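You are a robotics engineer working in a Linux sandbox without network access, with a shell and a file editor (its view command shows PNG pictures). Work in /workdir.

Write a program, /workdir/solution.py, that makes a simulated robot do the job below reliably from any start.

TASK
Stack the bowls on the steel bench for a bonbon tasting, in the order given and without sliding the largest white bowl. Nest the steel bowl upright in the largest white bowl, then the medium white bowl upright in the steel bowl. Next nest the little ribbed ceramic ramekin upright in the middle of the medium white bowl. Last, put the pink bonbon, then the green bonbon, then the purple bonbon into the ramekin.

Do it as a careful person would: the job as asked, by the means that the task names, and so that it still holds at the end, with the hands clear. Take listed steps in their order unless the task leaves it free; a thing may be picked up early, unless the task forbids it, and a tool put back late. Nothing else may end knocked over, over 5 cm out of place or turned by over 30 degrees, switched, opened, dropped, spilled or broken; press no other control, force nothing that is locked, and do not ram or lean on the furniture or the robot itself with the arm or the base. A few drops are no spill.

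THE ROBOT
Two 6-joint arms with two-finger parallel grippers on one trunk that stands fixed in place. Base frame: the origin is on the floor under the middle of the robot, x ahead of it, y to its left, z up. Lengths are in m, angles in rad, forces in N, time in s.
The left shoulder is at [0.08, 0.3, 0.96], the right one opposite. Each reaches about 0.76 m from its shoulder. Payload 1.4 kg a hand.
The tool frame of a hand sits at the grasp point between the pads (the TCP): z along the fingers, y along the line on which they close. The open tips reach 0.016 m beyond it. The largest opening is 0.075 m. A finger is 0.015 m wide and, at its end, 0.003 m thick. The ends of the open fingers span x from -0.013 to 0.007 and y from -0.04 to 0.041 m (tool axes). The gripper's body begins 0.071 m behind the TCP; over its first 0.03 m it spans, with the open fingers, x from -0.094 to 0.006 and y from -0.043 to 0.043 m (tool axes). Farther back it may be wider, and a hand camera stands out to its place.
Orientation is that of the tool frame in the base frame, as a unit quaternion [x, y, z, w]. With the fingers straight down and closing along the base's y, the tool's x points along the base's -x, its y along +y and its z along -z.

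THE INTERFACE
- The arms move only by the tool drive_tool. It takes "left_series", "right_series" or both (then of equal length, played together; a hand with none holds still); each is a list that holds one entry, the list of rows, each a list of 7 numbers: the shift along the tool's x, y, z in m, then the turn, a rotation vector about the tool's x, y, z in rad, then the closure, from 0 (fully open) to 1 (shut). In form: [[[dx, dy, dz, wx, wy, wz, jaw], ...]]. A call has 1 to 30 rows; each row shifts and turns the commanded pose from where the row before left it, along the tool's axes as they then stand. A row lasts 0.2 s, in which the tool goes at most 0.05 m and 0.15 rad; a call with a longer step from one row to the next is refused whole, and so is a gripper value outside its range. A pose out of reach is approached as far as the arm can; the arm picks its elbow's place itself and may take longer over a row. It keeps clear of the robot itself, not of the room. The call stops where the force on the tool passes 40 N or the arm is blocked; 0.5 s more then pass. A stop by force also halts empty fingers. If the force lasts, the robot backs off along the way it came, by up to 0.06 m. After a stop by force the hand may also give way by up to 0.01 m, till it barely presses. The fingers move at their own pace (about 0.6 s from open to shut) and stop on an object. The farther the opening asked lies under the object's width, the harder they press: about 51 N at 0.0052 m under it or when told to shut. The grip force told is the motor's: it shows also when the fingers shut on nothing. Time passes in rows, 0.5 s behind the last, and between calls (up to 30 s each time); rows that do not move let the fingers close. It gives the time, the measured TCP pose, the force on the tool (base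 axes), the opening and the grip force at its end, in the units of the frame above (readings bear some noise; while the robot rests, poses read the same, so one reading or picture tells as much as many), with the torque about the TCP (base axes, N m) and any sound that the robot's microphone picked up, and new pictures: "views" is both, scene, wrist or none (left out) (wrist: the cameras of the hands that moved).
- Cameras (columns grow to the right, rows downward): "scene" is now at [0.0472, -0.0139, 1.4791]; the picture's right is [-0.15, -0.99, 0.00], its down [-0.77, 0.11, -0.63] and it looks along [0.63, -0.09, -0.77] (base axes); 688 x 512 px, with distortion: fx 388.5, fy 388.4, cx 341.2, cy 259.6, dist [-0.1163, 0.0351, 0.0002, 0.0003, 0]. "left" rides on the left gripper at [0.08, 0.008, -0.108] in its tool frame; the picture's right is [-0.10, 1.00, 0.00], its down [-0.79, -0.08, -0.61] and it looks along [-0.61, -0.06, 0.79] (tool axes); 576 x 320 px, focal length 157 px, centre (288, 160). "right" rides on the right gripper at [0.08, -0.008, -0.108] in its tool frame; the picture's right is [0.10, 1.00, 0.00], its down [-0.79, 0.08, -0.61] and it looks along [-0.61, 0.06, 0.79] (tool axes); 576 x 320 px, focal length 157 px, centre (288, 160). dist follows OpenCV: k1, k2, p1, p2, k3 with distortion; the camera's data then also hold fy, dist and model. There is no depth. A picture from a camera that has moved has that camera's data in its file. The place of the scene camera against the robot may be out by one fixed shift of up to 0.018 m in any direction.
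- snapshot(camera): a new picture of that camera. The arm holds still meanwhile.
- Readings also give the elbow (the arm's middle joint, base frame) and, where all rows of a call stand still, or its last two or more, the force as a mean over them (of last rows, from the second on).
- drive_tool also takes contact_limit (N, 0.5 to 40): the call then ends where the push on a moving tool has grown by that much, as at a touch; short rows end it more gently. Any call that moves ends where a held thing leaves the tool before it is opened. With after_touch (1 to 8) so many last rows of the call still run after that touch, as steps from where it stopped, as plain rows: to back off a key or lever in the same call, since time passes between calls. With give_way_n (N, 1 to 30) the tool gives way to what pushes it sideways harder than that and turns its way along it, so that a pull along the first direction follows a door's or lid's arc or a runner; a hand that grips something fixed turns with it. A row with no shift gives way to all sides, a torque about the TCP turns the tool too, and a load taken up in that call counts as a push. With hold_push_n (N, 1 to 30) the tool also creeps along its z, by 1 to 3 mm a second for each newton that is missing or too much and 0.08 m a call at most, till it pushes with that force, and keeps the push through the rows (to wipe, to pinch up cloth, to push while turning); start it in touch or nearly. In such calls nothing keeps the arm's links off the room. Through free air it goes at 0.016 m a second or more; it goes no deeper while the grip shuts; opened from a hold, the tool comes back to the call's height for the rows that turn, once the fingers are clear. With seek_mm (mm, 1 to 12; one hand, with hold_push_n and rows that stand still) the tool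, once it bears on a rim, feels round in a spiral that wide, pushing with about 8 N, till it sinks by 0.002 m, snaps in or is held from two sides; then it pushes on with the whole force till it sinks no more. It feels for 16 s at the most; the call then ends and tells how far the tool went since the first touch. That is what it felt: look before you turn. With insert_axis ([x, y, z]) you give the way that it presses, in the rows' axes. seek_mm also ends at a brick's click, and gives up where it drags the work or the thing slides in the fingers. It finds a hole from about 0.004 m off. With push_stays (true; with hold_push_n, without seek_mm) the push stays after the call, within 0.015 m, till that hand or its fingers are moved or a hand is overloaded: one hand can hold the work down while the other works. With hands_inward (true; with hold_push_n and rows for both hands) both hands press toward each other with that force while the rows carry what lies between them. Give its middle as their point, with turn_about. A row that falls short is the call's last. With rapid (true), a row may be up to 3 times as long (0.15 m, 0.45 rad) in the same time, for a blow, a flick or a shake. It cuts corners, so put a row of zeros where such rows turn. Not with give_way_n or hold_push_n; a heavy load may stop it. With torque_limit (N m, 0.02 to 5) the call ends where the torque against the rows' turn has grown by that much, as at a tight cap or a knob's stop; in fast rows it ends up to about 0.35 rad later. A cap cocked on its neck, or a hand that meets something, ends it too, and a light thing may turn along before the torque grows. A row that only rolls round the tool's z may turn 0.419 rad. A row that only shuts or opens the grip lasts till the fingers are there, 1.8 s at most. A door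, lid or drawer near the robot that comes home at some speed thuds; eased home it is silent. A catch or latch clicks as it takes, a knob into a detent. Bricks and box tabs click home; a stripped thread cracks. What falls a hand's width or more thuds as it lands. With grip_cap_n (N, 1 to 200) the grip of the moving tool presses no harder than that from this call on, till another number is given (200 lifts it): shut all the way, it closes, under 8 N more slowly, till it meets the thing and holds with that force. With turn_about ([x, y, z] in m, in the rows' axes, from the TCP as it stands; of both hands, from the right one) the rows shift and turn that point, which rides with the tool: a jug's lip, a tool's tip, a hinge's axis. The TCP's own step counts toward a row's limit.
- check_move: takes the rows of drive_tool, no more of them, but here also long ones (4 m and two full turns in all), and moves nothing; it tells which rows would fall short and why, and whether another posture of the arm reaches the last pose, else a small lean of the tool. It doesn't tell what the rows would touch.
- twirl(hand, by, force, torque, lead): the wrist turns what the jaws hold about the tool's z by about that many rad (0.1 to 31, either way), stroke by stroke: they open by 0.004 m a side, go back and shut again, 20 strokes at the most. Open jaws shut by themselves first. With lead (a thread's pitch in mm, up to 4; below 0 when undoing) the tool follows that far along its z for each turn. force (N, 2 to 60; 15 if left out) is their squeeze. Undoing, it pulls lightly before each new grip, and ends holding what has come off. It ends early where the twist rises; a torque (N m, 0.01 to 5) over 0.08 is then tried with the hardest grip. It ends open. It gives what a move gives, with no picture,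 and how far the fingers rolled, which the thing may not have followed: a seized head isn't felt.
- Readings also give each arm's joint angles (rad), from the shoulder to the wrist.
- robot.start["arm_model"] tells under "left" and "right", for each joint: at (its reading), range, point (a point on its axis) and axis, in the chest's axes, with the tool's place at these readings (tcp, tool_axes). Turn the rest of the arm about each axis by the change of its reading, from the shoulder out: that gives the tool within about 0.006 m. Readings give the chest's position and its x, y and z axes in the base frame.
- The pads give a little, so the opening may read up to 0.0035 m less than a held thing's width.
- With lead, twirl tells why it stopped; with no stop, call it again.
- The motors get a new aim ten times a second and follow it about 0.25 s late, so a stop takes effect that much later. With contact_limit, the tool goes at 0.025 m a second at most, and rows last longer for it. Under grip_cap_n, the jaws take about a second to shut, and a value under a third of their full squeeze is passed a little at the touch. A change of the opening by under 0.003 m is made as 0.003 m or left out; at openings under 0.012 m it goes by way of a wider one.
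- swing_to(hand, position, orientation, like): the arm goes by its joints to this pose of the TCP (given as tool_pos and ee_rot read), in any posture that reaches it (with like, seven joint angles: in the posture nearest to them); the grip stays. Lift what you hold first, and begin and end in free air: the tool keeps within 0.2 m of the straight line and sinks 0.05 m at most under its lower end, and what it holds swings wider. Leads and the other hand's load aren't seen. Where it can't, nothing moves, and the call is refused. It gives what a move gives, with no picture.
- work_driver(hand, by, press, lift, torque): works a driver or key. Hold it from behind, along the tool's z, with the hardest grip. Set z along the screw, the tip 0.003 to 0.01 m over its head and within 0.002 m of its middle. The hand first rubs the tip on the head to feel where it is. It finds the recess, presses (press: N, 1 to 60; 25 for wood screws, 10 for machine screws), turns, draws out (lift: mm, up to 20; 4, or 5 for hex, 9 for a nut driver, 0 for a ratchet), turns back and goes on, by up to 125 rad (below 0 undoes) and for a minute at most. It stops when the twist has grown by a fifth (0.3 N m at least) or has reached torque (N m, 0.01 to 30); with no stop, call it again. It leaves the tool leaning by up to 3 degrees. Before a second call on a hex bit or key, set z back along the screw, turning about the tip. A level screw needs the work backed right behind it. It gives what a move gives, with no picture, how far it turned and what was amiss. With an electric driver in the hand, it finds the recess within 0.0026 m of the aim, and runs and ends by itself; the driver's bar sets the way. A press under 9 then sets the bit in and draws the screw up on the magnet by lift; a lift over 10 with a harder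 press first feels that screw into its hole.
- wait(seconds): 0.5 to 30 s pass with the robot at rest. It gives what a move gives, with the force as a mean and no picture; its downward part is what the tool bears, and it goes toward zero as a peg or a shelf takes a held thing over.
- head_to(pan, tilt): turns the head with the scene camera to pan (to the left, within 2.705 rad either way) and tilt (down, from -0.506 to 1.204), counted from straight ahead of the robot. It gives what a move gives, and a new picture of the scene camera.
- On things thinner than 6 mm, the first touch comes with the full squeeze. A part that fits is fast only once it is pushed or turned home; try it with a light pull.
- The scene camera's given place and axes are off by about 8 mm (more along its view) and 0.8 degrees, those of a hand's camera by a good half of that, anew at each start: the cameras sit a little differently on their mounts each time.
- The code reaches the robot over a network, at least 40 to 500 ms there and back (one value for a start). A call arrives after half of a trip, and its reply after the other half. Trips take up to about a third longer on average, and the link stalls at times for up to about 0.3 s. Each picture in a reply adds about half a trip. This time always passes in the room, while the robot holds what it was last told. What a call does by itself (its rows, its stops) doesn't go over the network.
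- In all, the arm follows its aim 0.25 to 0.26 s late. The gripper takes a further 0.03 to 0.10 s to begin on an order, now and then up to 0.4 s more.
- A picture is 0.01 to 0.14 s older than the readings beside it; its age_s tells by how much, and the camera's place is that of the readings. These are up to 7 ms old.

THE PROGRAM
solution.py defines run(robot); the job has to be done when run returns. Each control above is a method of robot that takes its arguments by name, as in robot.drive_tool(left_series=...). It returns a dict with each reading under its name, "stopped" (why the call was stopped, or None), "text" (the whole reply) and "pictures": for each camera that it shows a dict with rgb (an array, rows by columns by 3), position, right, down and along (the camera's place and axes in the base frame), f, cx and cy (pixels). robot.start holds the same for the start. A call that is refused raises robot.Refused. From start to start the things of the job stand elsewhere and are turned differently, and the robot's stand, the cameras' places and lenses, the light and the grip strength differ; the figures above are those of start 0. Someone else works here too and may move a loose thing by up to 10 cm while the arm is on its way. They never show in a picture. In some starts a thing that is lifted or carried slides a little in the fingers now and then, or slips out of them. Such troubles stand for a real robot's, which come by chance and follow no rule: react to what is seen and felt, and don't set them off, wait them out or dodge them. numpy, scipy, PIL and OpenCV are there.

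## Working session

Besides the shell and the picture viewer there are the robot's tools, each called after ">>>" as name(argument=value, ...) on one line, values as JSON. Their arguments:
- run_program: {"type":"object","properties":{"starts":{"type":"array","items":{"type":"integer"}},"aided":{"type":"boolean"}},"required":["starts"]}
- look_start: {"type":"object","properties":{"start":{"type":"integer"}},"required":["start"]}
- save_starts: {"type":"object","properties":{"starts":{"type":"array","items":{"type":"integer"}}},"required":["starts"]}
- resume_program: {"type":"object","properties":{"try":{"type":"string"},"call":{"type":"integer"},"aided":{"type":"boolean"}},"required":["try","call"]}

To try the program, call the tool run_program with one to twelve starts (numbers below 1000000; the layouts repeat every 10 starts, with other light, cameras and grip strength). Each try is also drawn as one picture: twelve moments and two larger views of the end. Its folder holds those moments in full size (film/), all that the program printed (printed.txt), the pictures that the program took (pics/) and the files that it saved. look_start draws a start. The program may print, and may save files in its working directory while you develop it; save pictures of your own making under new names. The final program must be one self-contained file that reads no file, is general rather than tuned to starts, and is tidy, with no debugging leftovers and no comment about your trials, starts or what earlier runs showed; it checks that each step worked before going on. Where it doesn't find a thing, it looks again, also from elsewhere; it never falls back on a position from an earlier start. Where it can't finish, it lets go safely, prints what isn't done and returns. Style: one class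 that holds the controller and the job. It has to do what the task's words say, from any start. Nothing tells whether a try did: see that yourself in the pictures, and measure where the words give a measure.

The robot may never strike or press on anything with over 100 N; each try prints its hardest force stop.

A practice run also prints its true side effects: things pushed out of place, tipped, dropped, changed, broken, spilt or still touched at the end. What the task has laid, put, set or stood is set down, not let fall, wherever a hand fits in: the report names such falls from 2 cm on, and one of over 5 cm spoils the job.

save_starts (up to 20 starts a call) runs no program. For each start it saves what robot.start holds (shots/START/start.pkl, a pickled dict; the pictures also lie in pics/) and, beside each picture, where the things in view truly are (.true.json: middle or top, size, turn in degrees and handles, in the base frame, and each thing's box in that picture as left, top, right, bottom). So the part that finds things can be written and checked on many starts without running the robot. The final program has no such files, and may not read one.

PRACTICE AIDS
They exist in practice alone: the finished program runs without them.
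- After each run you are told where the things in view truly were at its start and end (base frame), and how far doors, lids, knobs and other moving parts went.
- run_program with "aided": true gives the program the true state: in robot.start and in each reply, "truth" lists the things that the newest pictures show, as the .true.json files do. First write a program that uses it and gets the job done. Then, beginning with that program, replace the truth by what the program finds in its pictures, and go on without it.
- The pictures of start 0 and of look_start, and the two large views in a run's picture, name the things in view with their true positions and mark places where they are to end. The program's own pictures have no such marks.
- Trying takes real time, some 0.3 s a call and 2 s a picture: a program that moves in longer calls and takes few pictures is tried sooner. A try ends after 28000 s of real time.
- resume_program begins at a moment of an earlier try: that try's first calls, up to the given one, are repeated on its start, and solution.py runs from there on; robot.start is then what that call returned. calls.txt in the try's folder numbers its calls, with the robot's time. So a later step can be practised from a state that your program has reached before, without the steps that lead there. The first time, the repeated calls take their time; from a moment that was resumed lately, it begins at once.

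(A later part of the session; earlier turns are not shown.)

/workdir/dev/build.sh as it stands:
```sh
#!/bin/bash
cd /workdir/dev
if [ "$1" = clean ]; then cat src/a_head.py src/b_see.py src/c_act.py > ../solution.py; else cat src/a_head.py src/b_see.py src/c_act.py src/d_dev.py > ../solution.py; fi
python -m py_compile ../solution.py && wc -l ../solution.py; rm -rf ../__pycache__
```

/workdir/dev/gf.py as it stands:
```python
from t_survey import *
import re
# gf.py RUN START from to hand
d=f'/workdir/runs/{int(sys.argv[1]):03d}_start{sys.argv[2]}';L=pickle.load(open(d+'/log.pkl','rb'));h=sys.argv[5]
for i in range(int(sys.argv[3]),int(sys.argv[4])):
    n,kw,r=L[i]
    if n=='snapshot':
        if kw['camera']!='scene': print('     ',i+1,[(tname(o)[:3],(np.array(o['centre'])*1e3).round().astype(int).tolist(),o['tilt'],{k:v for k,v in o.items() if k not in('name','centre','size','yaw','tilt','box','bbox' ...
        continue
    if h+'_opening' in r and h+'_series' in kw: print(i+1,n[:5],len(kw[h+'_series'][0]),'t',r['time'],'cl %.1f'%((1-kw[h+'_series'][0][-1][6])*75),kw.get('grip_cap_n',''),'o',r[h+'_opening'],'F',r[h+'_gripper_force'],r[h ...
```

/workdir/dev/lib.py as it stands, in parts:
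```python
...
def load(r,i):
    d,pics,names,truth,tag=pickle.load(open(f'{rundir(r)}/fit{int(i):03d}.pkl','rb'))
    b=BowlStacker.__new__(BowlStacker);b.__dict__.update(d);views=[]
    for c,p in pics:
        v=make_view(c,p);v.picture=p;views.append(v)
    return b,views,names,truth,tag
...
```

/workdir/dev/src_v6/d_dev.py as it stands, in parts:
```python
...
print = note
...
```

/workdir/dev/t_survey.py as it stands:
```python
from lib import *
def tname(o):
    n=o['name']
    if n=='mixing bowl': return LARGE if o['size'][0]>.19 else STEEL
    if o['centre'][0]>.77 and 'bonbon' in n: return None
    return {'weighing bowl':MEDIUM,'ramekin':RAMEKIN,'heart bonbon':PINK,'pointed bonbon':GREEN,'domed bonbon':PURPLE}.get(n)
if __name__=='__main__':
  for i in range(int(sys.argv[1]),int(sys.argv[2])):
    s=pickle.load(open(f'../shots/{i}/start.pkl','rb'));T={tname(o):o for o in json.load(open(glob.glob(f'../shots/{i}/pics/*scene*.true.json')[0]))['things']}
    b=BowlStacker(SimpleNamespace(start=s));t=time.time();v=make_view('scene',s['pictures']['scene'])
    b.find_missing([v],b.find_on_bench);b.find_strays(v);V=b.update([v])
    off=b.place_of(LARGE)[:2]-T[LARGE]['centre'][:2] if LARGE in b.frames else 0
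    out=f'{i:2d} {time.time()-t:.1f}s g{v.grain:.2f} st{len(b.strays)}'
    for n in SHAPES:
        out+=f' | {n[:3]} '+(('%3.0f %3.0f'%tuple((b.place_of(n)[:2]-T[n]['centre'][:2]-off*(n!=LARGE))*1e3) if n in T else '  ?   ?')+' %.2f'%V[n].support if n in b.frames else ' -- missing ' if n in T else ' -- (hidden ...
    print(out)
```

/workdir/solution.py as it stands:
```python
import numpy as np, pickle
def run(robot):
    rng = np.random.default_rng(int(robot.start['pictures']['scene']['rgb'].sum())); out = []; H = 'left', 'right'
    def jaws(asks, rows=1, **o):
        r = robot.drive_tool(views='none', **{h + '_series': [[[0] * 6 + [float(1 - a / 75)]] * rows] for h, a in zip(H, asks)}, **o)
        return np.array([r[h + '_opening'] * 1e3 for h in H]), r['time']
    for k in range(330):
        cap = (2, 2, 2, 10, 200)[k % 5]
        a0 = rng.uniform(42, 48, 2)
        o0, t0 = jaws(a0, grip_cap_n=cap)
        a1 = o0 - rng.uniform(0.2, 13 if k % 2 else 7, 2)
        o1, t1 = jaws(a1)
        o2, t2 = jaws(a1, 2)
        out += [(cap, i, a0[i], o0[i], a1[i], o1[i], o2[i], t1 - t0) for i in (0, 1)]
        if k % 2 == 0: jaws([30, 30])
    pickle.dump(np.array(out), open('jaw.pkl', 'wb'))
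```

```bash
cd /workdir/dev; cp ../solution.py src/x_jaw1.py; ./build.sh; cat > jw.py <<'E'
import pickle,glob,numpy as np,sys,collections
P=np.vstack([pickle.load(open(f,'rb')) for f in glob.glob(f'/workdir/runs/{sys.argv[1]}_start*/jaw.pkl')])
for cap in np.unique(P[:,0]):
    Q=P[P[:,0]==cap];d=Q[:,3]-Q[:,4];print('cap',cap)
    w=.5 if cap==2 else 1
    for lo in np.arange(0,13.1,w)-(0 if cap==2 else .5):
        m=(d>=lo)&(d<lo+w)
        c=collections.Counter(f'{a:.0f}'+(f'>{b:.0f}' if abs(a-b)>.5 else '') for a,b in zip(np.abs(Q[m,3]-Q[m,5]),np.abs(Q[m,3]-Q[m,6])))
        if m.any(): print(f'  {lo:4.1f} t{np.median(Q[m,7]):.1f}',dict(c.most_common()))
E
python jw.py 035
```

```text
1484 ../solution.py
cap 2.0
   0.0 t1.0 {'0': 28}
   0.5 t1.3 {'0': 21, '1': 10, '3>0': 4, '3': 3}
   1.0 t1.4 {'1': 21, '3': 17, '0': 3}
   1.5 t1.4 {'1': 18, '3': 15, '4': 6, '4>1': 3, '4>2': 1}
   2.0 t1.3 {'4': 28, '3': 13, '4>1': 4, '2>3': 1, '1>2': 1}
   2.5 t1.1 {'3': 27, '4': 24}
   3.0 t1.3 {'4': 25, '3': 20}
   3.5 t1.0 {'4': 19, '3': 8, '6': 5}
   4.0 t1.0 {'4': 27, '6': 15, '3': 2, '5': 1}
   4.5 t1.1 {'6': 23, '4': 19, '7': 11, '7>4': 1}
   5.0 t1.1 {'7': 16, '6': 11, '7>4': 2}
   5.5 t1.1 {'7': 33, '6': 16}
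   6.0 t1.1 {'7': 27, '6': 19}
   6.5 t1.0 {'7': 35, '6': 10, '9': 6, '9>6': 2, '9>7': 1}
   7.0 t1.2 {'9': 6, '7': 4, '6>8': 1}
   7.5 t1.2 {'9': 7, '10': 2, '7': 2, '10>7': 1}
   8.0 t1.2 {'9': 8, '10': 5}
   8.5 t1.2 {'10': 17, '9': 7}
   9.0 t1.2 {'10': 14, '9': 9}
   9.5 t1.2 {'10': 7, '9': 2, '12': 2, '12>9': 1}
  10.0 t1.3 {'10': 13, '12': 6}
  10.5 t1.3 {'12': 7, '10': 6, '13': 3, '13>12': 1}
  11.0 t1.5 {'13': 8, '12': 6, '13>10': 1}
  11.5 t1.5 {'13': 9, '12': 9}
  12.0 t1.4 {'13': 8, '12': 1}
  12.5 t1.4 {'13': 10, '12': 6, '15': 1}
cap 10.0
  -0.5 t1.0 {'0': 8}
   0.5 t1.0 {'0': 23}
   1.5 t1.1 {'0': 11, '3': 10, '4': 4}
   2.5 t1.2 {'4': 16, '3': 15}
   3.5 t1.1 {'4': 24, '3': 9}
   4.5 t1.1 {'4': 14, '6': 10, '3': 5, '3>6': 3}
   5.5 t1.1 {'6': 20, '7': 6, '4': 3}
   6.5 t1.1 {'6': 18, '7': 5}
   7.5 t1.1 {'7': 4, '9': 3, '6>9': 3, '6': 2}
   8.5 t1.4 {'9': 8, '10': 4, '7': 1}
   9.5 t1.2 {'9': 8, '10': 4}
  10.5 t1.4 {'9>12': 5, '10': 3, '8>12': 1, '12': 1}
  11.5 t1.4 {'12': 6, '13': 2, '10': 2}
  12.5 t1.2 {'12': 3}
cap 200.0
  -0.5 t1.1 {'0': 6}
   0.5 t1.0 {'0': 30}
   1.5 t1.0 {'3': 17, '0': 5}
   2.5 t1.0 {'3': 36, '4': 4}
   3.5 t1.1 {'4': 26, '5': 1}
   4.5 t1.0 {'5': 23, '6': 2}
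   5.5 t1.0 {'6': 33, '7': 1, '5': 1}
   6.5 t1.0 {'7': 12, '6': 1}
   7.5 t1.0 {'8': 12}
   8.5 t1.1 {'9': 8}
   9.5 t1.1 {'10': 12, '11': 1, '9': 1}
  10.5 t1.0 {'11': 15, '10': 1, '12': 1}
  11.5 t1.1 {'12': 7, '11': 1}
  12.5 t1.0 {'13': 6, '12': 1}
```

```bash
cd /workdir/dev; grep -l "200" src/x_exp*.py; for f in src/x_exp[2-8].py; do echo == $f; grep -n "set_jaws\|cap" $f | cut -c1-190 | head -7; done; ls -d ../runs/0{1,2,3}*_start* | sed 's/.*runs.//; s/_start/:/' | awk -F: '{a[$1]=a[$1]" "$2} END{for(k in a) print k,a[k]}' | sort | tr '\n' ';'
```

```text
src/x_exp2.py
src/x_exp3.py
src/x_exp4.py
src/x_exp5.py
src/x_exp6.py
src/x_exp8.py
== src/x_exp2.py
5:    def set_jaws(s, hand, opening, **o):
7:        try: BowlStacker.set_jaws(s, hand, opening, **o)
9:        if o.get('grip_cap_n') == 2 and (arm.squeeze > 0.9 or abs(arm.opening - opening) > .001): s.out += f' {opening * 1e3:.0f}:{arm.opening * 1e3:.1f}/{arm.squeeze:.1f}'
17:        s.set_jaws(hand, 0.046, grip_cap_n=200); s.close_in(hand, name, g)
21:            if k: s.set_jaws(hand, 0.037); s.out += ' |'
34:        s.set_jaws(hand, 0.044); s.move(hand, backed_off(s.pose(hand), 0.05), 0, 0.02); s.doubt(name, 0, np.array([0.006, 0.006, 0]))
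45:                    note('ERR', e); s.attempt(lambda: s.set_jaws(hand, 0.044)); s.attempt(s.withdraw)
== src/x_exp3.py
10:    def set_jaws(s, hand, opening, **o):
12:        try: BowlStacker.set_jaws(s, hand, opening, **o)
18:            s.set_jaws(hand, opening)
21:            s.set_jaws(hand, 0.034)
29:        s.set_jaws(hand, 0.046)
36:            if k: s.set_jaws(hand, 0.046 if k % 2 else 0.034); s.out += ' |'
48:        s.set_jaws(hand, 0.044); s.move(hand, backed_off(s.pose(hand), 0.05), 0, 0.02); s.doubt(name, 0, np.array([0.006, 0.006, 0]))
== src/x_exp4.py
22:        s.set_jaws(hand, 0.046, grip_cap_n=200)
30:            pre = s.jaws(hand, T + 0.006, grip_cap_n=200)
31:            if kind == 'B': pre += ' ' + s.jaws(hand, T + 0.003, grip_cap_n=1)
32:            r1 = s.jaws(hand, T, grip_cap_n=2 if kind == 'C' else 1); f = arm.squeeze
38:        s.set_jaws(hand, 0.044, grip_cap_n=200); s.move(hand, backed_off(s.pose(hand), 0.05), 0, 0.02); s.doubt(name, 0, np.array([0.006, 0.006, 0]))
51:                    note('ERR', e); s.attempt(lambda: s.set_jaws(hand, 0.044)); s.attempt(s.withdraw)
== src/x_exp5.py
22:        s.set_jaws(hand, 0.046, grip_cap_n=2)
34:                s.jaws(hand, T + up, grip_cap_n=2)
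55:                    note('ERR', e); s.attempt(lambda: s.set_jaws(hand, 0.044)); s.attempt(s.withdraw)
== src/x_exp6.py
22:        s.set_jaws(hand, 0.046, grip_cap_n=200)
30:            kind = MODES[s.rng.integers(len(MODES))]; T = s.W - s.rng.uniform(0.0006, 0.002); cap = 200 if kind[0] == 'U' else float(kind[1:].strip('q'))
35:                r = s.robot.drive_tool(views='none', grip_cap_n=cap, **{hand + '_series': [rows]}); s.read(r); arm.closure = rows[-1][-1]
37:            else: r1 = s.jaws(hand, T, grip_cap_n=cap)
56:                note('ERR', e); s.attempt(lambda: s.set_jaws(hand, 0.044)); s.attempt(s.withdraw)
== src/x_exp7.py
22:        s.set_jaws(hand, 0.046, grip_cap_n=2)
29:            cap = (1, 2, 3)[s.rng.integers(3)]; T = s.rng.uniform(0.033, 0.042)
31:            r1 = s.jaws(hand, 0, grip_cap_n=cap); dt = s.robot.last['time'] - t0
33:            note('CL', name[:3], k, cap, pre, r1, f'{arm.opening * 1e3:.1f}/{arm.squeeze:.1f}', f'{dt:.1f}')
50:                    note('ERR', e); s.attempt(lambda: s.set_jaws(hand, 0.044)); s.attempt(s.withdraw)
== src/x_exp8.py
22:        s.set_jaws(hand, 0.046, grip_cap_n=200)
30:            kind = MODES[s.rng.integers(len(MODES))]; T = s.W - s.rng.uniform(0.0008, 0.0018); cap = 200 if kind[0] == 'U' else 2
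32:            pre = s.jaws(hand, T + up, grip_cap_n=cap); t0 = s.robot.last['time']
59:                note('ERR', e); s.attempt(lambda: s.set_jaws(hand, 0.044)); s.attempt(s.withdraw)
010  0 1 2 3 4 5 6 7 8 9;011  10 11 12 13 14 15 16 17 18 19;012  1 4;013  0 1 2 3 4 5 6 7 8 9;014  10 12 13 15 16 17 18 19;015  20 21 22 23 26 27 29;016  29;017  21 22 23 26 27 29;018  23;019  22 23 29;020  21 22 23 29;021  22 23 29;022  22 23 29;023  0 1 2 3 4 5 6 7 8 9;024  22 23 29;025  21 22 23 28 29;026  21 22 23 29;027  20 21 22 23 27 29;028  21 23 27 29;029  10 11 12 13 14 15 16 17 18 19;030  20 21 22 23 28 29;031  13 21 23 29;032  11 12 13 14 18 19;033  11 13 14 18 26 27;034  30 31 32 33 34 35 36 37 38 39;035  33 35;
```

```bash
cd /workdir/dev; sed -n 1,42p src/x_exp8.py; grep -h "^CL" ../runs/03[01]_start*/dev.txt | head -70 | cut -c1-120
```

```text
class Exp(Dev):
    out = ''
    def update(s, views, hands=()): return BowlStacker.update(s, views, hands)
    def fit(s, views, names):
        r = super().fit(views, [n for n in names if n not in BOWLS[1:] or not s.only])
        for n in s.known(names): r.setdefault(n, SimpleNamespace(cameras=set(), missed=False, gone=False, support=0, weight=0))
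        return r
    only = False; sg = 1
    def jaws(s, hand, opening, rows=1, **o):
        arm = s.arms[hand]; arm.closure = float(1 - opening / WIDEST)
        r = s.robot.drive_tool(views='none', **{hand + '_series': [[[0, 0, 0, 0, 0, 0, arm.closure]] * rows]}, **o); s.read(r)
        if r['stopped']: arm.command = arm_frames(hand, arm.q)[-1]
        return f'{arm.opening * 1e3:.1f}/{arm.squeeze:.1f}' + '!' * bool(r['stopped'])
    def series(s, hand, name, count, pitch):
        arm = s.arms[hand]; s.tag = name
        for p in np.radians(np.arange(pitch, 66, 3)):
            cos, sin = np.cos(p), np.sin(p); x, z = -sin * Z - cos * Y, -cos * Z + sin * Y
            g = from_axes(x, np.cross(z, x), z, 3 * MM * Z - SHAPES[name].aim * Y) @ rigid(shift=-CORNER)
            c, g = s.rate_takes(hand, s.pose(name), g[None], 0.046); g = g[0]
            if c[0] < 1.9 or np.isfinite(c[0]) and p > 0.8: break
        s.set_jaws(hand, 0.046, grip_cap_n=200)
        s.travel(hand, backed_off(s.pose(name) @ g, 0.05)); s.look(hand, name)
        s.move(hand, backed_off(s.pose(name) @ g, 0.03), 1, 0.015); s.look(hand, name)
        s.touch_down(hand, s.pose(name) @ g); s.move(hand, raised(s.pose(hand), 0.003), 1); s.look(hand, None)
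        a = unit(g[:3, 2] * [1, 1, 0]); m = (s.place_of(hand) - (s.pose(name) @ g)[:3, 3]) * 1e3
        note('SER', name[:3], f'{np.degrees(p):.0f} {m @ a:.1f} {m[2]:.1f}')
        for k in range(count):
            if s.W < 0.0155: break
            kind = MODES[s.rng.integers(len(MODES))]; T = s.W - s.rng.uniform(0.0008, 0.0018); cap = 200 if kind[0] == 'U' else 2
            up = 0.014 if 'L' in kind else 0.006
            pre = s.jaws(hand, T + up, grip_cap_n=cap); t0 = s.robot.last['time']
            asks = {'m': [T], 's': [T], 'e': [T, T + .001], 'f': [T, T + .001, T + .001, T + .001], 'g': [T] * 4 + [T + .001] * 2}.get(kind[1])
            if asks:
                rows = []
                for o in asks: s.sg = -s.sg; rows.append([0, 0, 0.0002 * s.sg, 0, 0, 0, float(1 - o / WIDEST)])
                r = s.robot.drive_tool(views='none', **{hand + '_series': [rows]}); s.read(r); arm.closure = rows[-1][-1]
                r1 = f'{arm.opening * 1e3:.1f}/{arm.squeeze:.1f}' + '!' * bool(r['stopped'])
            else: r1 = s.jaws(hand, T)
            dt = s.robot.last['time'] - t0
            if kind[1] == 's': time.sleep(2.5)
            s.read(s.robot.wait(seconds=1.0))
CL pin 0 2 38.0/0.1 19.6/2.3 19.6/2.6 2.1
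CL pin 1 3 36.4/0.0 3.0/0.2! 0.0/39.5 2.2
CL pin 0 1 38.2/0.0 0.0/22.8 0.0/23.5 3.0
CL pin 0 3 36.8/0.0 25.2/2.6 25.2/2.3 1.4
CL pin 1 3 34.2/0.1 0.0/14.2 0.0/13.9 2.6
CL gre 0 2 42.0/0.1 26.8/3.1 26.8/3.6 1.8
CL gre 1 1 33.6/0.0 25.6/4.2 25.6/4.7 1.2
CL gre 2 3 41.2/0.3 24.0/4.3 24.0/4.1 2.0
CL gre 3 1 38.8/0.0 22.0/4.4 22.0/5.1 2.5
CL gre 4 1 34.8/0.0 23.2/1.8 23.2/2.1 1.6
CL gre 0 1 37.8/0.1 28.0/1.7 28.0/1.5 1.4
CL gre 1 3 35.2/0.1 27.0/4.7 27.0/5.4 1.4
CL gre 2 2 38.8/0.2 27.4/2.9 27.4/2.6 1.6
CL gre 3 2 35.2/0.1 27.2/3.8 27.2/4.2 1.4
CL gre 4 2 33.0/0.1 27.6/2.6 27.6/2.5 1.2
CL gre 5 2 36.4/0.1 27.8/2.9 27.8/2.7 1.3
CL gre 6 3 38.8/0.1 27.4/3.6 27.4/4.0 1.6
CL gre 7 3 37.2/0.0 26.8/5.6 26.8/5.7 1.4
CL gre 8 3 40.6/0.1 26.8/4.9 26.8/5.5 1.8
CL gre 9 1 33.6/0.3 27.4/3.4 27.4/3.7 1.2
CL gre 10 2 33.4/0.1 27.8/2.2 27.8/1.9 1.2
CL gre 11 3 33.8/0.2 28.0/1.5 25.2/3.3 1.2
CL gre 0 2 34.4/0.1 26.4/5.2 26.4/5.1 1.4
CL gre 1 2 35.4/0.0 26.8/2.0 26.8/2.2 1.5
CL gre 2 1 35.8/0.0 26.4/3.3 26.4/3.3 1.4
CL gre 3 2 38.4/0.1 26.8/1.5 26.8/1.5 1.4
CL gre 4 2 39.6/0.0 27.2/2.1 27.2/1.7 1.6
CL gre 5 2 35.2/0.0 26.6/3.0 26.6/3.3 1.5
CL gre 6 3 37.6/0.1 26.4/4.0 26.4/3.7 1.4
CL gre 7 2 38.0/0.0 26.4/2.5 26.4/2.1 1.6
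CL gre 8 2 34.4/0.0 26.4/3.3 26.4/3.2 1.4
CL gre 9 1 33.4/0.1 27.6/0.7 27.6/0.6 1.2
CL gre 10 1 41.6/0.1 26.4/4.1 26.4/4.1 1.8
CL gre 11 3 39.2/0.1 25.8/6.8 25.6/6.4 1.4
CL pur 0 2 34.8/0.1 28.0/0.8 24.4/16.4 1.2
CL pur 1 1 36.8/0.1 24.4/3.6 24.4/2.7 1.6
CL pur 2 2 37.2/0.1 24.6/1.6 24.6/1.6 1.6
CL pur 3 2 40.8/0.0 25.0/1.9 25.0/1.8 1.8
CL pur 4 3 40.0/0.0 23.6/6.0 23.6/5.3 1.8
CL pur 5 1 40.8/0.0 25.0/1.8 25.0/1.7 1.9
CL pur 6 1 35.0/0.0 25.2/0.9 25.2/0.8 1.4
CL pur 7 2 40.2/0.1 24.6/2.1 24.6/2.4 1.8
CL pur 8 3 34.8/0.1 23.2/10.3 20.6/15.6 1.4
CL pur 9 2 34.4/0.0 22.0/4.7 22.0/4.0 1.6
CL pur 10 1 38.0/0.1 22.6/2.9 22.6/2.4 1.8
CL pur 0 3 40.6/0.3 23.2/3.2 23.2/2.7 1.8
CL pur 1 2 33.2/0.0 22.0/5.5 22.0/5.1 1.8
CL pur 2 2 35.0/0.1 23.2/1.4 23.2/1.3 1.5
CL pur 0 1 37.8/0.0 23.2/1.2 23.2/1.6 1.8
CL pur 1 1 39.0/0.0 22.0/5.0 22.0/4.5 2.0
CL pur 2 3 37.0/0.0 21.8/4.5 21.8/4.7 1.8
CL pin 0 1 33.1/0.2 26.7/4.1 27.0/3.8 1.1
CL pin 1 3 34.8/0.0 26.7/4.3 26.7/4.3 1.3
CL pin 2 2 37.7/0.1 26.4/4.5 26.4/5.1 1.6
CL pin 3 1 35.4/0.1 27.0/3.1 27.0/3.1 1.4
CL pin 4 1 38.0/0.0 26.7/4.0 26.7/3.4 1.4
CL pin 5 1 39.7/0.2 27.8/0.3 27.8/0.4 1.6
CL pin 6 1 35.7/0.0 27.3/2.1 27.3/2.4 1.3
CL pin 7 1 37.1/0.0 25.5/17.0 24.6/4.0 1.5
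CL pin 8 3 41.8/0.0 24.9/5.6 24.9/5.3 2.0
CL pin 9 3 40.0/0.0 25.5/3.0 25.5/3.4 1.6
CL pin 10 3 38.6/0.1 24.6/6.4 24.6/5.9 1.8
CL pin 11 1 34.8/0.1 25.8/1.3 25.8/1.7 1.2
CL pin 0 1 33.9/0.1 25.5/3.4 25.5/2.8 1.4
CL pin 1 3 35.4/0.0 24.6/6.5 24.6/6.5 1.5
CL pin 2 2 37.7/0.1 25.8/1.5 25.8/0.9 1.5
CL pin 3 2 40.9/0.1 23.2/5.2 24.1/5.7 2.5
CL pin 4 2 40.9/0.2 24.1/5.8 24.1/5.8 2.0
CL pin 5 3 39.1/0.2 24.6/3.5 24.6/2.9 1.6
CL pin 6 2 38.6/0.1 24.6/4.3 24.6/4.0 1.6
```

```bash
cd /workdir/dev; sed -n 42,52p src/x_exp8.py; tail -4 src/x_exp8.py; tail -3 src/x_exp6.py; grep -l "^CL.* U" ../runs/0*_start*/dev.txt | tr '\n' ' '; grep -h "^SER\|^CL.* U" $(grep -l "^CL.* U" ../runs/0*_start*/dev.txt) | grep -v "^SER" | cut -c4-100 | awk '{printf "%s | ", $0; if (NR%2==0) print ""}' | head -90
```

```text
            s.read(s.robot.wait(seconds=1.0))
            note('CL', name[:3], k, kind, f'{T * 1e3:.1f}', r1, f'{arm.opening * 1e3:.1f}/{arm.squeeze:.1f}', f'{s.W * 1e3:.1f} {dt:.1f}', pre)
            if arm.squeeze > 0.7: s.W += 0.5 * (arm.opening + min(arm.squeeze, 7) / 3500 - s.W)
            else: s.W = min(s.W, (s.W + arm.opening) / 2) - 0.0002
        s.jaws(hand, 0.044); s.move(hand, backed_off(s.pose(hand), 0.05), 0, 0.02); s.doubt(name, 0, np.array([0.006, 0.006, 0]))
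    def work(s):
        s.rng = np.random.default_rng(int(s.robot.start['pictures']['scene']['rgb'].sum()))
        s.clear_view(); s.survey(); s.W = 0.029
        hand, name = 'right', PINK
        for i in range(4):
            try:
                note('ERR', e); s.attempt(lambda: s.set_jaws(hand, 0.044)); s.attempt(s.withdraw)
        s.withdraw()
MODES = 'U0', 'Um', 'Us', 'Us', 'Ue', 'Ue', 'Uf', 'UeL', 'Cs', 'Cg'
Dev = Exp
        s.withdraw()
MODES = 'U0', 'U1', 'U2', 'C2q', 'C1', 'C2', 'C4', 'C7.5'
Dev = Exp
../runs/028_start21/dev.txt ../runs/028_start23/dev.txt ../runs/028_start27/dev.txt ../runs/028_start29/dev.txt ../runs/031_start13/dev.txt ../runs/031_start21/dev.txt ../runs/031_start23/dev.txt ../runs/031_start29/dev.txt pin 0 U1 28.1 31.3/0.1 31.3/0.1 29.0 1.7 | pin 3 U2 26.6 28.7/0.1 28.7/0.1 28.4 1.8 | 
pin 5 U2 26.3 26.7/3.5 26.7/2.8 27.9 1.3 | pin 8 U0 26.8 25.5/5.7 25.5/6.6 27.6 1.1 | 
pin 9 U1 26.1 29.3/0.1 29.3/0.0 27.2 1.6 | pin 10 U0 25.9 25.8/0.1! 25.8/0.1 27.0 1.6 | 
pin 12 U1 24.1 26.7/0.2 26.7/0.1 26.0 1.6 | pin 16 U1 22.9 25.8/0.1 25.8/0.1 23.8 1.7 | 
pin 19 U1 21.3 22.3/1.7 22.3/2.2 23.0 1.0 | pin 21 U0 21.3 21.7/3.5 21.7/3.7 22.6 0.9 | 
pin 22 U0 21.4 20.9/8.1! 20.9/7.8 22.7 1.1 | pin 28 U1 21.8 22.0/2.4 22.0/2.4 22.6 1.0 | 
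pin 31 U2 19.6 22.3/0.0 22.3/0.1 21.3 1.7 | pin 32 U0 19.3 19.4/0.0 19.4/0.3 21.1 0.8 | 
pin 34 U2 18.9 22.0/0.1 22.0/0.0 19.5 6.5 | pin 35 U0 17.9 17.1/8.5! 17.1/8.8 19.3 1.0 | 
pin 1 U2 22.2 25.2/0.1 25.2/0.2 23.9 1.7 | pin 4 U2 20.2 23.2/0.1 23.2/0.2 21.4 1.8 | 
pin 9 U0 17.9 18.3/3.6 18.3/3.9 19.5 0.9 | pin 12 U2 18.7 20.6/0.1 20.6/0.0 19.3 1.6 | 
pin 13 U2 17.3 13.3/35.7! 17.4/0.0 19.1 1.1 | pin 5 U0 21.0 20.6/0.1 20.6/0.1 22.7 1.0 | 
pin 6 U0 20.2 20.6/0.1 20.6/0.1 21.4 0.8 | pin 7 U0 19.1 18.6/0.1 18.6/0.0 20.8 1.0 | 
pin 10 U2 17.9 20.6/0.0 20.6/0.1 19.1 1.8 | pin 1 U0 22.9 23.2/0.1 23.2/0.1 24.5 0.9 | 
pin 5 U1 20.5 23.2/0.1 23.2/0.0 21.7 1.5 | pin 8 U1 17.8 20.3/0.1 20.3/0.1 19.1 1.6 | 
pin 0 U2 27.3 27.6/4.0 27.6/3.3 29.0 1.2 | pin 3 U0 27.5 28.0/2.6 28.0/3.0 28.6 0.8 | 
pin 4 U2 27.1 27.6/4.4 27.6/3.6 28.7 1.4 | pin 8 U1 27.6 30.0/0.1 30.0/0.0 28.7 1.9 | 
pin 14 U0 27.4 27.6/3.8 27.6/4.1 28.4 1.0 | pin 16 U1 27.1 28.0/3.8 28.0/3.8 28.5 1.3 | 
pin 18 U0 27.2 26.4/6.7! 26.4/7.2 28.4 1.1 | pin 23 U2 26.6 27.2/3.5 27.2/3.7 28.0 1.2 | 
pin 24 U1 26.5 26.8/4.0 26.8/4.5 28.1 1.2 | pin 28 U1 26.4 28.8/0.1 28.8/0.0 27.9 1.6 | 
pin 29 U0 27.0 26.8/0.1 26.8/0.0 27.7 0.8 | pin 33 U1 24.1 24.4/0.0 24.4/0.1 25.3 1.2 | 
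pin 36 U0 22.6 23.2/2.0 23.2/2.4 23.8 1.1 | pin 38 U0 22.5 22.8/3.1! 22.8/3.3 23.6 1.2 | 
pin 42 U2 22.6 24.8/0.0 24.8/0.1 23.3 1.7 | pin 2 U2 23.9 26.4/0.1 26.4/0.0 24.6 1.9 | 
pin 4 U2 22.6 24.8/0.1 24.8/0.1 23.8 1.7 | pin 5 U1 22.2 25.2/0.2 25.2/0.0 23.6 1.7 | 
pin 6 U0 21.6 22.0/3.9 22.0/4.1 23.4 0.9 | pin 8 U0 22.4 21.2/7.3 21.2/7.7 23.2 1.2 | 
pin 10 U2 21.6 23.6/0.1 23.6/0.0 23.2 1.6 | pin 13 U1 20.6 23.6/0.2 23.6/0.1 21.6 1.7 | 
pin 14 U1 20.3 23.6/0.0 23.6/0.1 21.4 1.7 | pin 17 U0 19.3 19.6/1.3 19.6/1.6 20.6 1.0 | 
pin 18 U2 19.5 22.8/0.1 22.8/0.2 20.3 1.9 | pin 19 U1 18.1 18.4/4.9 18.4/5.4 20.1 1.2 | 
pin 24 U0 18.2 15.2/32.3! 18.0/0.0 19.8 1.1 | pin 0 U2 24.3 27.2/0.1 27.2/0.0 25.0 1.9 | 
pin 1 U0 24.0 24.0/0.0 24.0/0.0 24.8 1.0 | pin 2 U2 23.3 26.4/0.0 26.4/0.2 24.2 1.9 | 
pin 4 U0 23.0 23.2/0.0 23.2/0.0 23.8 1.0 | pin 1 U1 27.0 29.1/0.1 29.1/0.0 28.3 1.9 | 
pin 6 U1 23.1 23.6/0.0 23.6/0.1 23.7 1.3 | pin 9 U2 20.5 23.6/0.3 23.6/0.3 22.1 2.2 | 
pin 10 U1 20.0 22.6/0.1 22.6/0.3 21.9 2.1 | pin 0 U2 23.3 23.6/0.1 23.6/0.0 25.0 1.7 | 
pin 1 U0 22.7 22.6/0.0 22.6/0.1 24.1 1.5 | pin 2 U1 21.8 24.5/0.0 24.5/0.1 23.2 2.0 | 
pin 4 U1 20.2 20.5/0.0 20.5/0.0 21.5 1.4 | pin 0 U1 23.8 25.4/0.1 25.4/0.1 25.0 2.0 | 
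pin 2 U2 22.8 23.2/1.2 23.2/1.6 24.1 6.3 | pin 3 U1 22.4 25.4/0.0 25.4/0.0 23.9 1.7 | 
pin 4 U0 22.1 21.7/8.0! 21.7/8.2 23.7 1.3 | pin 9 U2 21.7 24.2/0.0 24.2/0.0 23.7 1.9 | 
pin 12 U2 21.2 24.2/0.0 24.2/0.0 22.1 2.2 | pin 14 U2 19.9 20.5/4.2 20.5/4.2 21.8 1.7 | 
pin 15 U0 20.7 20.8/3.5 20.8/2.4 21.7 1.0 | pin 16 U0 20.2 20.5/3.7 20.5/3.4 21.6 1.5 | 
pin 18 U2 19.7 20.5/4.4 20.5/4.2 21.3 1.6 | pin 19 U2 20.0 22.0/0.0 22.0/0.0 21.5 1.8 | 
pin 25 U0 18.9 15.2/36.0! 18.9/0.0 19.8 1.2 | pin 0 U1 28.1 31.2/0.1 31.2/0.1 29.0 1.9 | 
pin 2 U0 27.4 26.7/6.7! 26.7/7.0 28.7 1.7 | pin 10 U0 27.1 27.5/4.1 27.5/4.2 28.8 1.2 | 
pin 13 U1 28.2 28.5/0.5 28.5/1.5 28.8 1.1 | pin 14 U1 27.9 31.0/0.1 31.0/0.0 28.9 1.8 | 
pin 18 U2 27.9 31.0/0.0 31.0/0.1 28.8 2.1 | pin 19 U0 27.5 27.8/3.9 27.8/3.8 28.6 1.1 | 
pin 21 U0 27.3 27.5/0.1! 27.5/0.2 28.9 1.2 | pin 25 U2 24.4 27.2/0.0 27.2/0.2 25.9 2.0 | 
pin 26 U1 24.1 26.2/0.1 26.2/0.0 25.7 1.9 | pin 27 U0 24.2 23.2/7.4 23.2/7.1 25.5 1.0 | 
pin 30 U1 23.9 26.2/0.0 26.2/0.0 25.0 1.9 | pin 32 U0 23.9 23.2/6.6 23.2/6.7 24.9 0.9 | 
pin 33 U0 23.8 23.2/6.8 23.2/7.2 24.7 1.3 | pin 35 U0 23.3 24.0/3.5 24.0/3.8 24.8 1.1 | 
pin 39 U1 23.6 26.5/0.0 26.5/0.0 24.3 1.8 | pin 40 U2 22.5 25.5/0.0 25.5/0.1 24.1 1.6 | 
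pin 42 U2 22.0 22.2/1.9 22.2/1.4 23.2 1.6 | pin 43 U2 21.2 24.0/0.1 24.0/0.1 22.9 2.1 | 
pin 2 U1 22.2 25.3/0.0 25.3/0.1 23.5 1.7 | pin 3 U2 22.1 22.2/0.9 22.2/0.3 23.3 1.3 | 
pin 5 U0 21.5 20.5/7.0 20.5/6.8 22.4 1.3 | pin 7 U1 21.0 21.3/3.2 21.3/3.2 22.2 1.1 | 
pin 8 U0 21.4 21.7/1.7 21.7/2.1 22.2 0.9 | pin 9 U0 20.5 20.0/13.5 20.0/12.5 22.3 0.9 | 
pin 10 U2 20.1 20.8/4.9 20.8/4.8 21.8 1.3 | pin 12 U1 21.0 21.3/3.0 21.3/3.1 21.8 1.2 | 
pin 13 U2 20.1 20.3/0.1! 20.3/0.0 22.0 1.8 | pin 15 U2 19.1 19.5/0.1 19.5/0.1 19.9 1.3 | 
pin 17 U2 17.5 17.7/3.6 17.7/3.8 19.1 1.5 | pin 0 U1 24.2 24.5/0.0 24.5/0.1 25.0 1.3 | 
pin 5 U1 19.8 22.5/0.0 22.5/0.1 21.3 1.9 | pin 6 U2 19.5 22.5/0.1 22.5/0.0 21.1 1.8 | 
pin 8 U1 17.7 18.2/2.0 18.2/2.4 19.6 1.3 | pin 10 U1 18.1 20.5/0.1 20.5/0.0 19.0 2.1 | 
pin 0 UeL 27.9 28.3/2.1 28.3/1.4 29.0 1.0 42.0/0.0 | pin 1 Uf 27.6 27.8/2.9 27.8/2.8 28.9 1.5 33.3/0.0 | 
pin 2 Us 27.4 26.7/6.6! 26.7/7.3 28.7 1.0 33.8/0.0 | pin 3 Uf 27.4 26.7/6.8 26.7/6.8 28.7 1.8 33.8/0.0 | 
pin 4 Us 27.4 26.7/7.0! 26.7/7.0 28.7 1.0 33.8/0.0 | pin 6 Ue 27.4 26.7/6.9 26.7/6.5 28.6 1.4 33.5/0.0 | 
pin 7 Um 27.7 27.2/0.1 27.2/0.0 28.6 1.7 33.8/0.1 | pin 8 UeL 26.3 26.2/0.1 26.2/0.2 27.7 1.2 40.3/0.1 | 
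pin 9 UeL 25.8 26.2/0.0 26.2/0.0 26.7 1.2 40.3/0.0 | pin 11 Us 23.8 23.8/1.4! 23.8/1.6 25.2 1.0 29.5/0.1 | 
pin 13 Uf 23.5 23.8/1.9 23.8/1.5 24.3 1.5 29.3/0.0 | pin 14 UeL 23.0 23.2/3.0 23.2/3.2 24.3 1.2 36.7/0.1 | 
pin 15 Us 23.2 22.2/7.4! 22.2/7.0 24.2 1.0 29.3/0.1 | pin 16 UeL 23.4 24.5/0.1 24.5/0.1 24.2 1.3 37.2/0.1 | 
pin 17 Uf 22.4 22.5/0.1 22.5/0.1 24.0 1.6 28.5/0.1 | pin 20 Ue 20.0 19.2/8.5! 19.2/7.8 21.4 0.9 26.0/0.0 | 
pin 22 Uf 19.8 19.2/7.7 19.2/7.4 21.3 1.5 25.7/0.1 | pin 23 Uf 19.9 20.5/1.5 20.5/1.7 21.3 1.4 26.2/0.2 | 
pin 24 Uf 20.1 22.2/0.0 22.2/0.1 21.1 2.3 26.5/0.0 | pin 25 Uf 19.4 20.3/0.1 20.3/0.1 20.9 1.7 25.3/0.0 | 
pin 26 U0 19.3 19.2/0.1 19.2/0.0 20.4 0.9 25.3/0.0 | pin 27 Us 18.2 18.2/0.1 18.2/0.0 19.6 0.8 24.3/0.0 | 
pin 28 Ue 17.7 17.5/0.5 17.5/0.9 18.7 1.0 23.2/0.1 | pin 31 U0 16.5 16.8/2.5 16.8/2.8 17.7 0.9 22.0/0.0 | 
pin 32 Ue 16.3 17.5/0.1 17.5/0.1 17.7 1.8 22.7/0.0 | pin 33 UeL 15.7 15.5/0.2 15.5/0.2 17.4 1.1 29.5/0.1 | 
pin 34 Us 14.7 15.0/2.2 15.0/2.3 16.2 0.9 20.5/0.0 | pin 36 Us 14.9 15.0/1.9! 15.0/2.0 15.9 1.1 20.8/0.0 | 
pin 37 Ue 14.4 14.7/3.3 14.7/3.5 15.7 1.1 20.0/0.0 | pin 38 Um 14.2 11.5/34.5! 11.5/34.3 15.7 1.1 20.8/0.0 | 
pin 0 Us 14.0 14.5/0.1 14.5/0.1 15.6 0.9 20.5/0.0 | pin 0 Ue 14.3 14.5/0.0 14.5/0.1 15.9 1.0 20.5/0.0 | 
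pin 1 Us 14.9 15.0/0.0 15.0/0.0 15.8 0.8 21.0/0.1 | pin 0 Um 28.2 28.1/0.8 28.1/1.4 29.0 1.0 33.9/0.1 | 
pin 1 Um 27.9 28.1/0.0 28.1/0.0 28.8 1.7 34.2/0.0 | pin 3 Um 26.4 26.1/0.1 26.1/0.1 28.0 0.9 32.2/0.1 | 
pin 4 Ue 25.2 25.2/0.0 25.2/0.1 26.8 1.0 31.3/0.0 | pin 5 Us 24.3 24.4/1.5 24.4/0.7 25.8 1.0 30.2/0.1 | 
pin 6 Us 23.2 22.6/7.3! 22.6/8.0 24.9 1.4 29.3/0.0 | pin 7 Us 23.6 22.6/7.8 22.6/7.6 24.8 1.2 29.6/0.1 | 
pin 10 Ue 22.5 23.2/4.8 23.2/4.7 24.2 1.0 28.1/0.0 | pin 11 Us 22.8 22.3/1.9! 22.6/0.0 24.4 1.0 29.0/0.1 | 
pin 12 Us 21.9 21.7/0.0 21.7/0.0 23.3 1.0 27.8/0.1 | pin 13 Ue 21.4 21.7/0.1 21.7/0.2 22.3 1.0 27.8/0.0 | 
pin 14 Uf 20.2 20.0/2.1 20.0/1.7 21.8 1.5 25.8/0.1 | pin 15 Us 19.8 18.8/7.2 18.8/7.0 21.1 0.9 26.1/0.0 | 
pin 16 Us 19.2 19.4/4.2 19.4/4.4 21.0 0.8 24.9/0.1 | pin 17 Ue 19.6 20.0/2.6 20.0/2.7 20.8 1.0 25.5/0.0 | 
pin 18 Ue 19.8 20.3/1.9 20.3/2.0 20.8 1.0 25.8/0.0 | pin 19 U0 19.3 18.6/8.3! 18.6/8.6 20.8 0.9 25.2/0.0 | 
pin 20 Um 19.3 18.6/8.7 18.6/8.5 20.7 1.2 25.8/0.1 | pin 22 Us 19.3 18.6/9.5! 18.6/8.7 20.6 1.4 25.5/0.1 | 
pin 23 Um 18.8 19.4/4.5 19.4/4.8 20.6 1.0 24.6/0.0 | pin 25 U0 19.3 18.6/9.4! 18.6/9.4 20.7 1.0 25.2/0.0 | 
pin 26 Ue 19.2 20.0/2.2 20.0/2.0 20.7 1.0 25.5/0.1 | pin 27 Us 19.2 19.7/2.8 19.7/3.2 20.6 1.0 24.9/0.0 | 
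pin 28 Us 19.1 18.6/8.2! 18.6/8.1 20.6 1.0 25.5/0.0 | pin 30 Uf 19.7 20.3/1.0 20.3/1.1 20.6 1.4 26.1/0.1 | 
pin 31 Us 19.6 19.7/2.3 19.7/2.3 20.6 0.8 25.2/0.0 | pin 33 Um 19.5 18.8/7.2 18.8/7.3 20.8 0.8 26.1/0.2 | 
pin 34 Uf 19.3 19.4/4.2 19.4/3.6 20.8 1.6 24.9/0.0 | pin 35 UeL 19.2 18.6/8.0 18.6/8.3 20.6 1.3 33.6/0.0 | 
pin 36 Um 18.9 19.4/4.5 19.4/4.5 20.6 0.9 24.6/0.1 | pin 37 Us 19.7 20.0/2.6 20.0/2.8 20.6 1.0 25.5/0.0 | 
pin 38 UeL 19.6 21.7/0.0 21.7/0.0 20.7 1.9 33.9/0.0 | pin 39 Ue 18.9 19.4/4.1 19.4/3.6 20.5 1.2 24.9/0.0 | 
```

```bash
cd /workdir/dev; python gf.py 34 35 377 393 left | cut -c1-120; python - <<'E'
import pickle,numpy as np
rows=pickle.load(open('ov2.pkl','rb'))
for r in rows:
    if r[0][:3] in('033','034') and (r[6]>3.5 or r[3]-r[5]>10.4 or r[5]-r[4]>.9): print(r[0][2:].replace('_start',':'),r[1][0],'from %.1f ask %.1f dist %.1f -> %.1f travel %.1f F %.1f t%.1f'%(r[3],r[4],r[3]-r[4],r[5],r[3]-r[5],r[6],r[7]),r[8] and '%.1f/%.1f'%r[8])
E
```

```text
378 drive 1 t 480.9 cl 40.5 2 o 0.0403 F 0.1 [0.5313, 0.1216, 0.9226] [2.5, -0.3, 3.2] 
379 drive 1 t 482.1 cl 31.5  o 0.0304 F 0.1 [0.5312, 0.1217, 0.9226] [2.9, -0.6, 2.3] 
380 drive 1 t 483.1 cl 38.9 2 o 0.0395 F 0.1 [0.5313, 0.1216, 0.9226] [2.3, 0.3, 1.9] 
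381 drive 1 t 484.1 cl 29.9  o 0.0304 F 0.0 [0.5316, 0.1225, 0.9226] [0.2, -0.4, 2.4] 
382 drive 1 t 485.1 cl 38.6 2 o 0.0381 F 0.0 [0.5286, 0.1208, 0.9228] [2.8, -0.4, 3.1] 
383 drive 1 t 486.3 cl 29.6  o 0.029 F 0.0 [0.5306, 0.121, 0.9226] [5.3, -0.3, 3.0] 
384 drive 1 t 487.5 cl 37.5 2 o 0.0371 F 0.1 [0.5286, 0.1207, 0.9228] [-0.8, -1.4, 1.2] 
385 drive 1 t 488.5 cl 28.5  o 0.0283 F 0.0 [0.5303, 0.1211, 0.923] [3.3, -1.0, 2.1] 
386 drive 1 t 489.3 cl 36.8 2 o 0.0371 F 0.0 [0.5299, 0.1211, 0.9227] [-3.0, -0.2, -1.6] 
387 drive 1 t 490.3 cl 27.8  o 0.0262 F 6.0 [0.5308, 0.1202, 0.9239] [-6.7, 1.6, -1.6] 
388 drive 2 t 491.3 cl 27.8  o 0.0283 F 0.2 [0.532, 0.1209, 0.9246] [3.5, -1.0, 0.9] 
390 drive 1 t 493.9 cl 36.5 2 o 0.036 F 0.2 [0.5319, 0.1209, 0.9245] [2.4, -0.7, 1.8] 
391 drive 1 t 495.1 cl 27.5  o 0.0262 F 0.1 [0.5319, 0.1209, 0.9245] [2.1, -1.4, 0.1] 
392 drive 1 t 496.1 cl 34.7 2 o 0.0353 F 0.0 [0.5319, 0.1209, 0.9245] [2.6, 0.2, 0.0] 
393 drive 1 t 497.3 cl 25.7  o 0.0252 F 0.1 [0.5318, 0.1209, 0.9245] [2.1, -0.4, 0.4] 
3:11 l from 37.7 ask 30.2 dist 7.5 -> 37.6 travel 0.1 F 1.4 t5.6 None
3:13 l from 39.0 ask 30.2 dist 8.8 -> 36.5 travel 2.5 F 2.5 t5.5 None
3:13 l from 38.2 ask 30.2 dist 8.0 -> 38.0 travel 0.2 F 4.1 t5.6 None
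3:13 l from 40.0 ask 30.2 dist 9.8 -> 28.5 travel 11.5 F 1.4 t1.2 28.5/1.3
3:13 r from 43.0 ask 33.0 dist 10.0 -> 31.0 travel 12.0 F 0.1 t0.9 None
3:13 r from 37.0 ask 27.7 dist 9.3 -> 26.7 travel 10.3 F 7.1 t1.0 26.2/5.3
3:13 r from 36.5 ask 27.1 dist 9.4 -> 26.2 travel 10.3 F 7.0 t1.2 26.0/6.0
3:14 l from 36.8 ask 27.6 dist 9.2 -> 26.2 travel 10.6 F 12.1 t1.5 26.5/5.7
3:14 l from 37.0 ask 27.7 dist 9.3 -> 26.0 travel 11.0 F 5.2 t2.2 26.0/5.4
3:14 l from 37.0 ask 27.8 dist 9.2 -> 26.7 travel 10.3 F 6.8 t1.4 26.2/6.1
3:14 l from 37.3 ask 27.9 dist 9.4 -> 26.5 travel 10.8 F 4.6 t1.4 26.5/4.5
3:18 l from 42.6 ask 30.2 dist 12.4 -> 42.3 travel 0.3 F 1.4 t5.7 None
3:18 l from 42.9 ask 30.2 dist 12.7 -> 42.6 travel 0.3 F 2.0 t5.8 None
3:18 l from 39.0 ask 29.9 dist 9.1 -> 38.7 travel 0.3 F 1.4 t5.8 None
3:18 l from 37.5 ask 30.2 dist 7.3 -> 34.5 travel 3.0 F 1.9 t5.8 None
3:18 l from 39.6 ask 30.2 dist 9.4 -> 33.9 travel 5.7 F 2.0 t1.4 None
3:18 l from 37.5 ask 30.2 dist 7.3 -> 32.7 travel 4.8 F 4.5 t1.6 None
3:18 r from 41.1 ask 33.0 dist 8.1 -> 32.1 travel 9.0 F 5.2 t1.3 31.8/3.7
3:18 r from 40.2 ask 33.0 dist 7.2 -> 36.6 travel 3.6 F 3.0 t1.1 None
3:18 r from 40.2 ask 30.9 dist 9.3 -> 33.3 travel 6.9 F 1.9 t1.3 None
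3:18 r from 39.3 ask 30.6 dist 8.7 -> 31.2 travel 8.1 F 4.7 t1.2 30.9/3.2
3:27 l from 39.1 ask 30.2 dist 8.9 -> 33.2 travel 5.9 F 2.0 t1.5 None
3:27 l from 38.4 ask 28.9 dist 9.5 -> 26.7 travel 11.7 F 0.7 t1.5 None
3:27 l from 38.7 ask 30.2 dist 8.5 -> 31.3 travel 7.4 F 2.4 t5.8 31.3/1.8
3:27 l from 39.1 ask 30.2 dist 8.9 -> 32.5 travel 6.6 F 2.0 t1.5 None
4:30 l from 38.6 ask 29.2 dist 9.4 -> 28.5 travel 10.1 F 8.0 t1.0 27.9/5.7
4:31 l from 40.5 ask 31.5 dist 9.0 -> 29.9 travel 10.6 F 1.4 t1.1 29.9/0.8
4:31 r from 36.4 ask 27.3 dist 9.1 -> 26.9 travel 9.5 F 3.6 t1.4 26.9/2.8
4:33 r from 39.5 ask 31.5 dist 8.0 -> 32.5 travel 7.0 F 1.5 t1.5 29.7/0.0
4:33 r from 33.6 ask 24.3 dist 9.3 -> 22.0 travel 11.6 F 0.4 t1.3 None
4:34 r from 38.9 ask 29.6 dist 9.3 -> 27.7 travel 11.2 F 3.5 t1.1 28.1/3.1
4:35 l from 37.1 ask 27.7 dist 9.4 -> 26.6 travel 10.5 F 7.3 t1.0 26.2/4.9
4:35 l from 37.1 ask 27.8 dist 9.3 -> 26.2 travel 10.9 F 6.0 t1.0 28.3/0.1
4:37 l from 36.9 ask 27.5 dist 9.4 -> 26.6 travel 10.3 F 7.3 t1.3 25.9/4.0
4:38 l from 37.4 ask 27.9 dist 9.5 -> 26.6 travel 10.8 F 6.1 t1.2 26.6/5.9
4:38 r from 37.0 ask 27.9 dist 9.1 -> 26.3 travel 10.7 F 5.4 t1.1 26.3/4.5
4:39 r from 38.9 ask 29.6 dist 9.3 -> 28.1 travel 10.8 F 5.8 t1.0 28.1/5.1
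4:39 r from 37.7 ask 28.2 dist 9.5 -> 26.6 travel 11.1 F 4.7 t1.1 26.6/4.9
```

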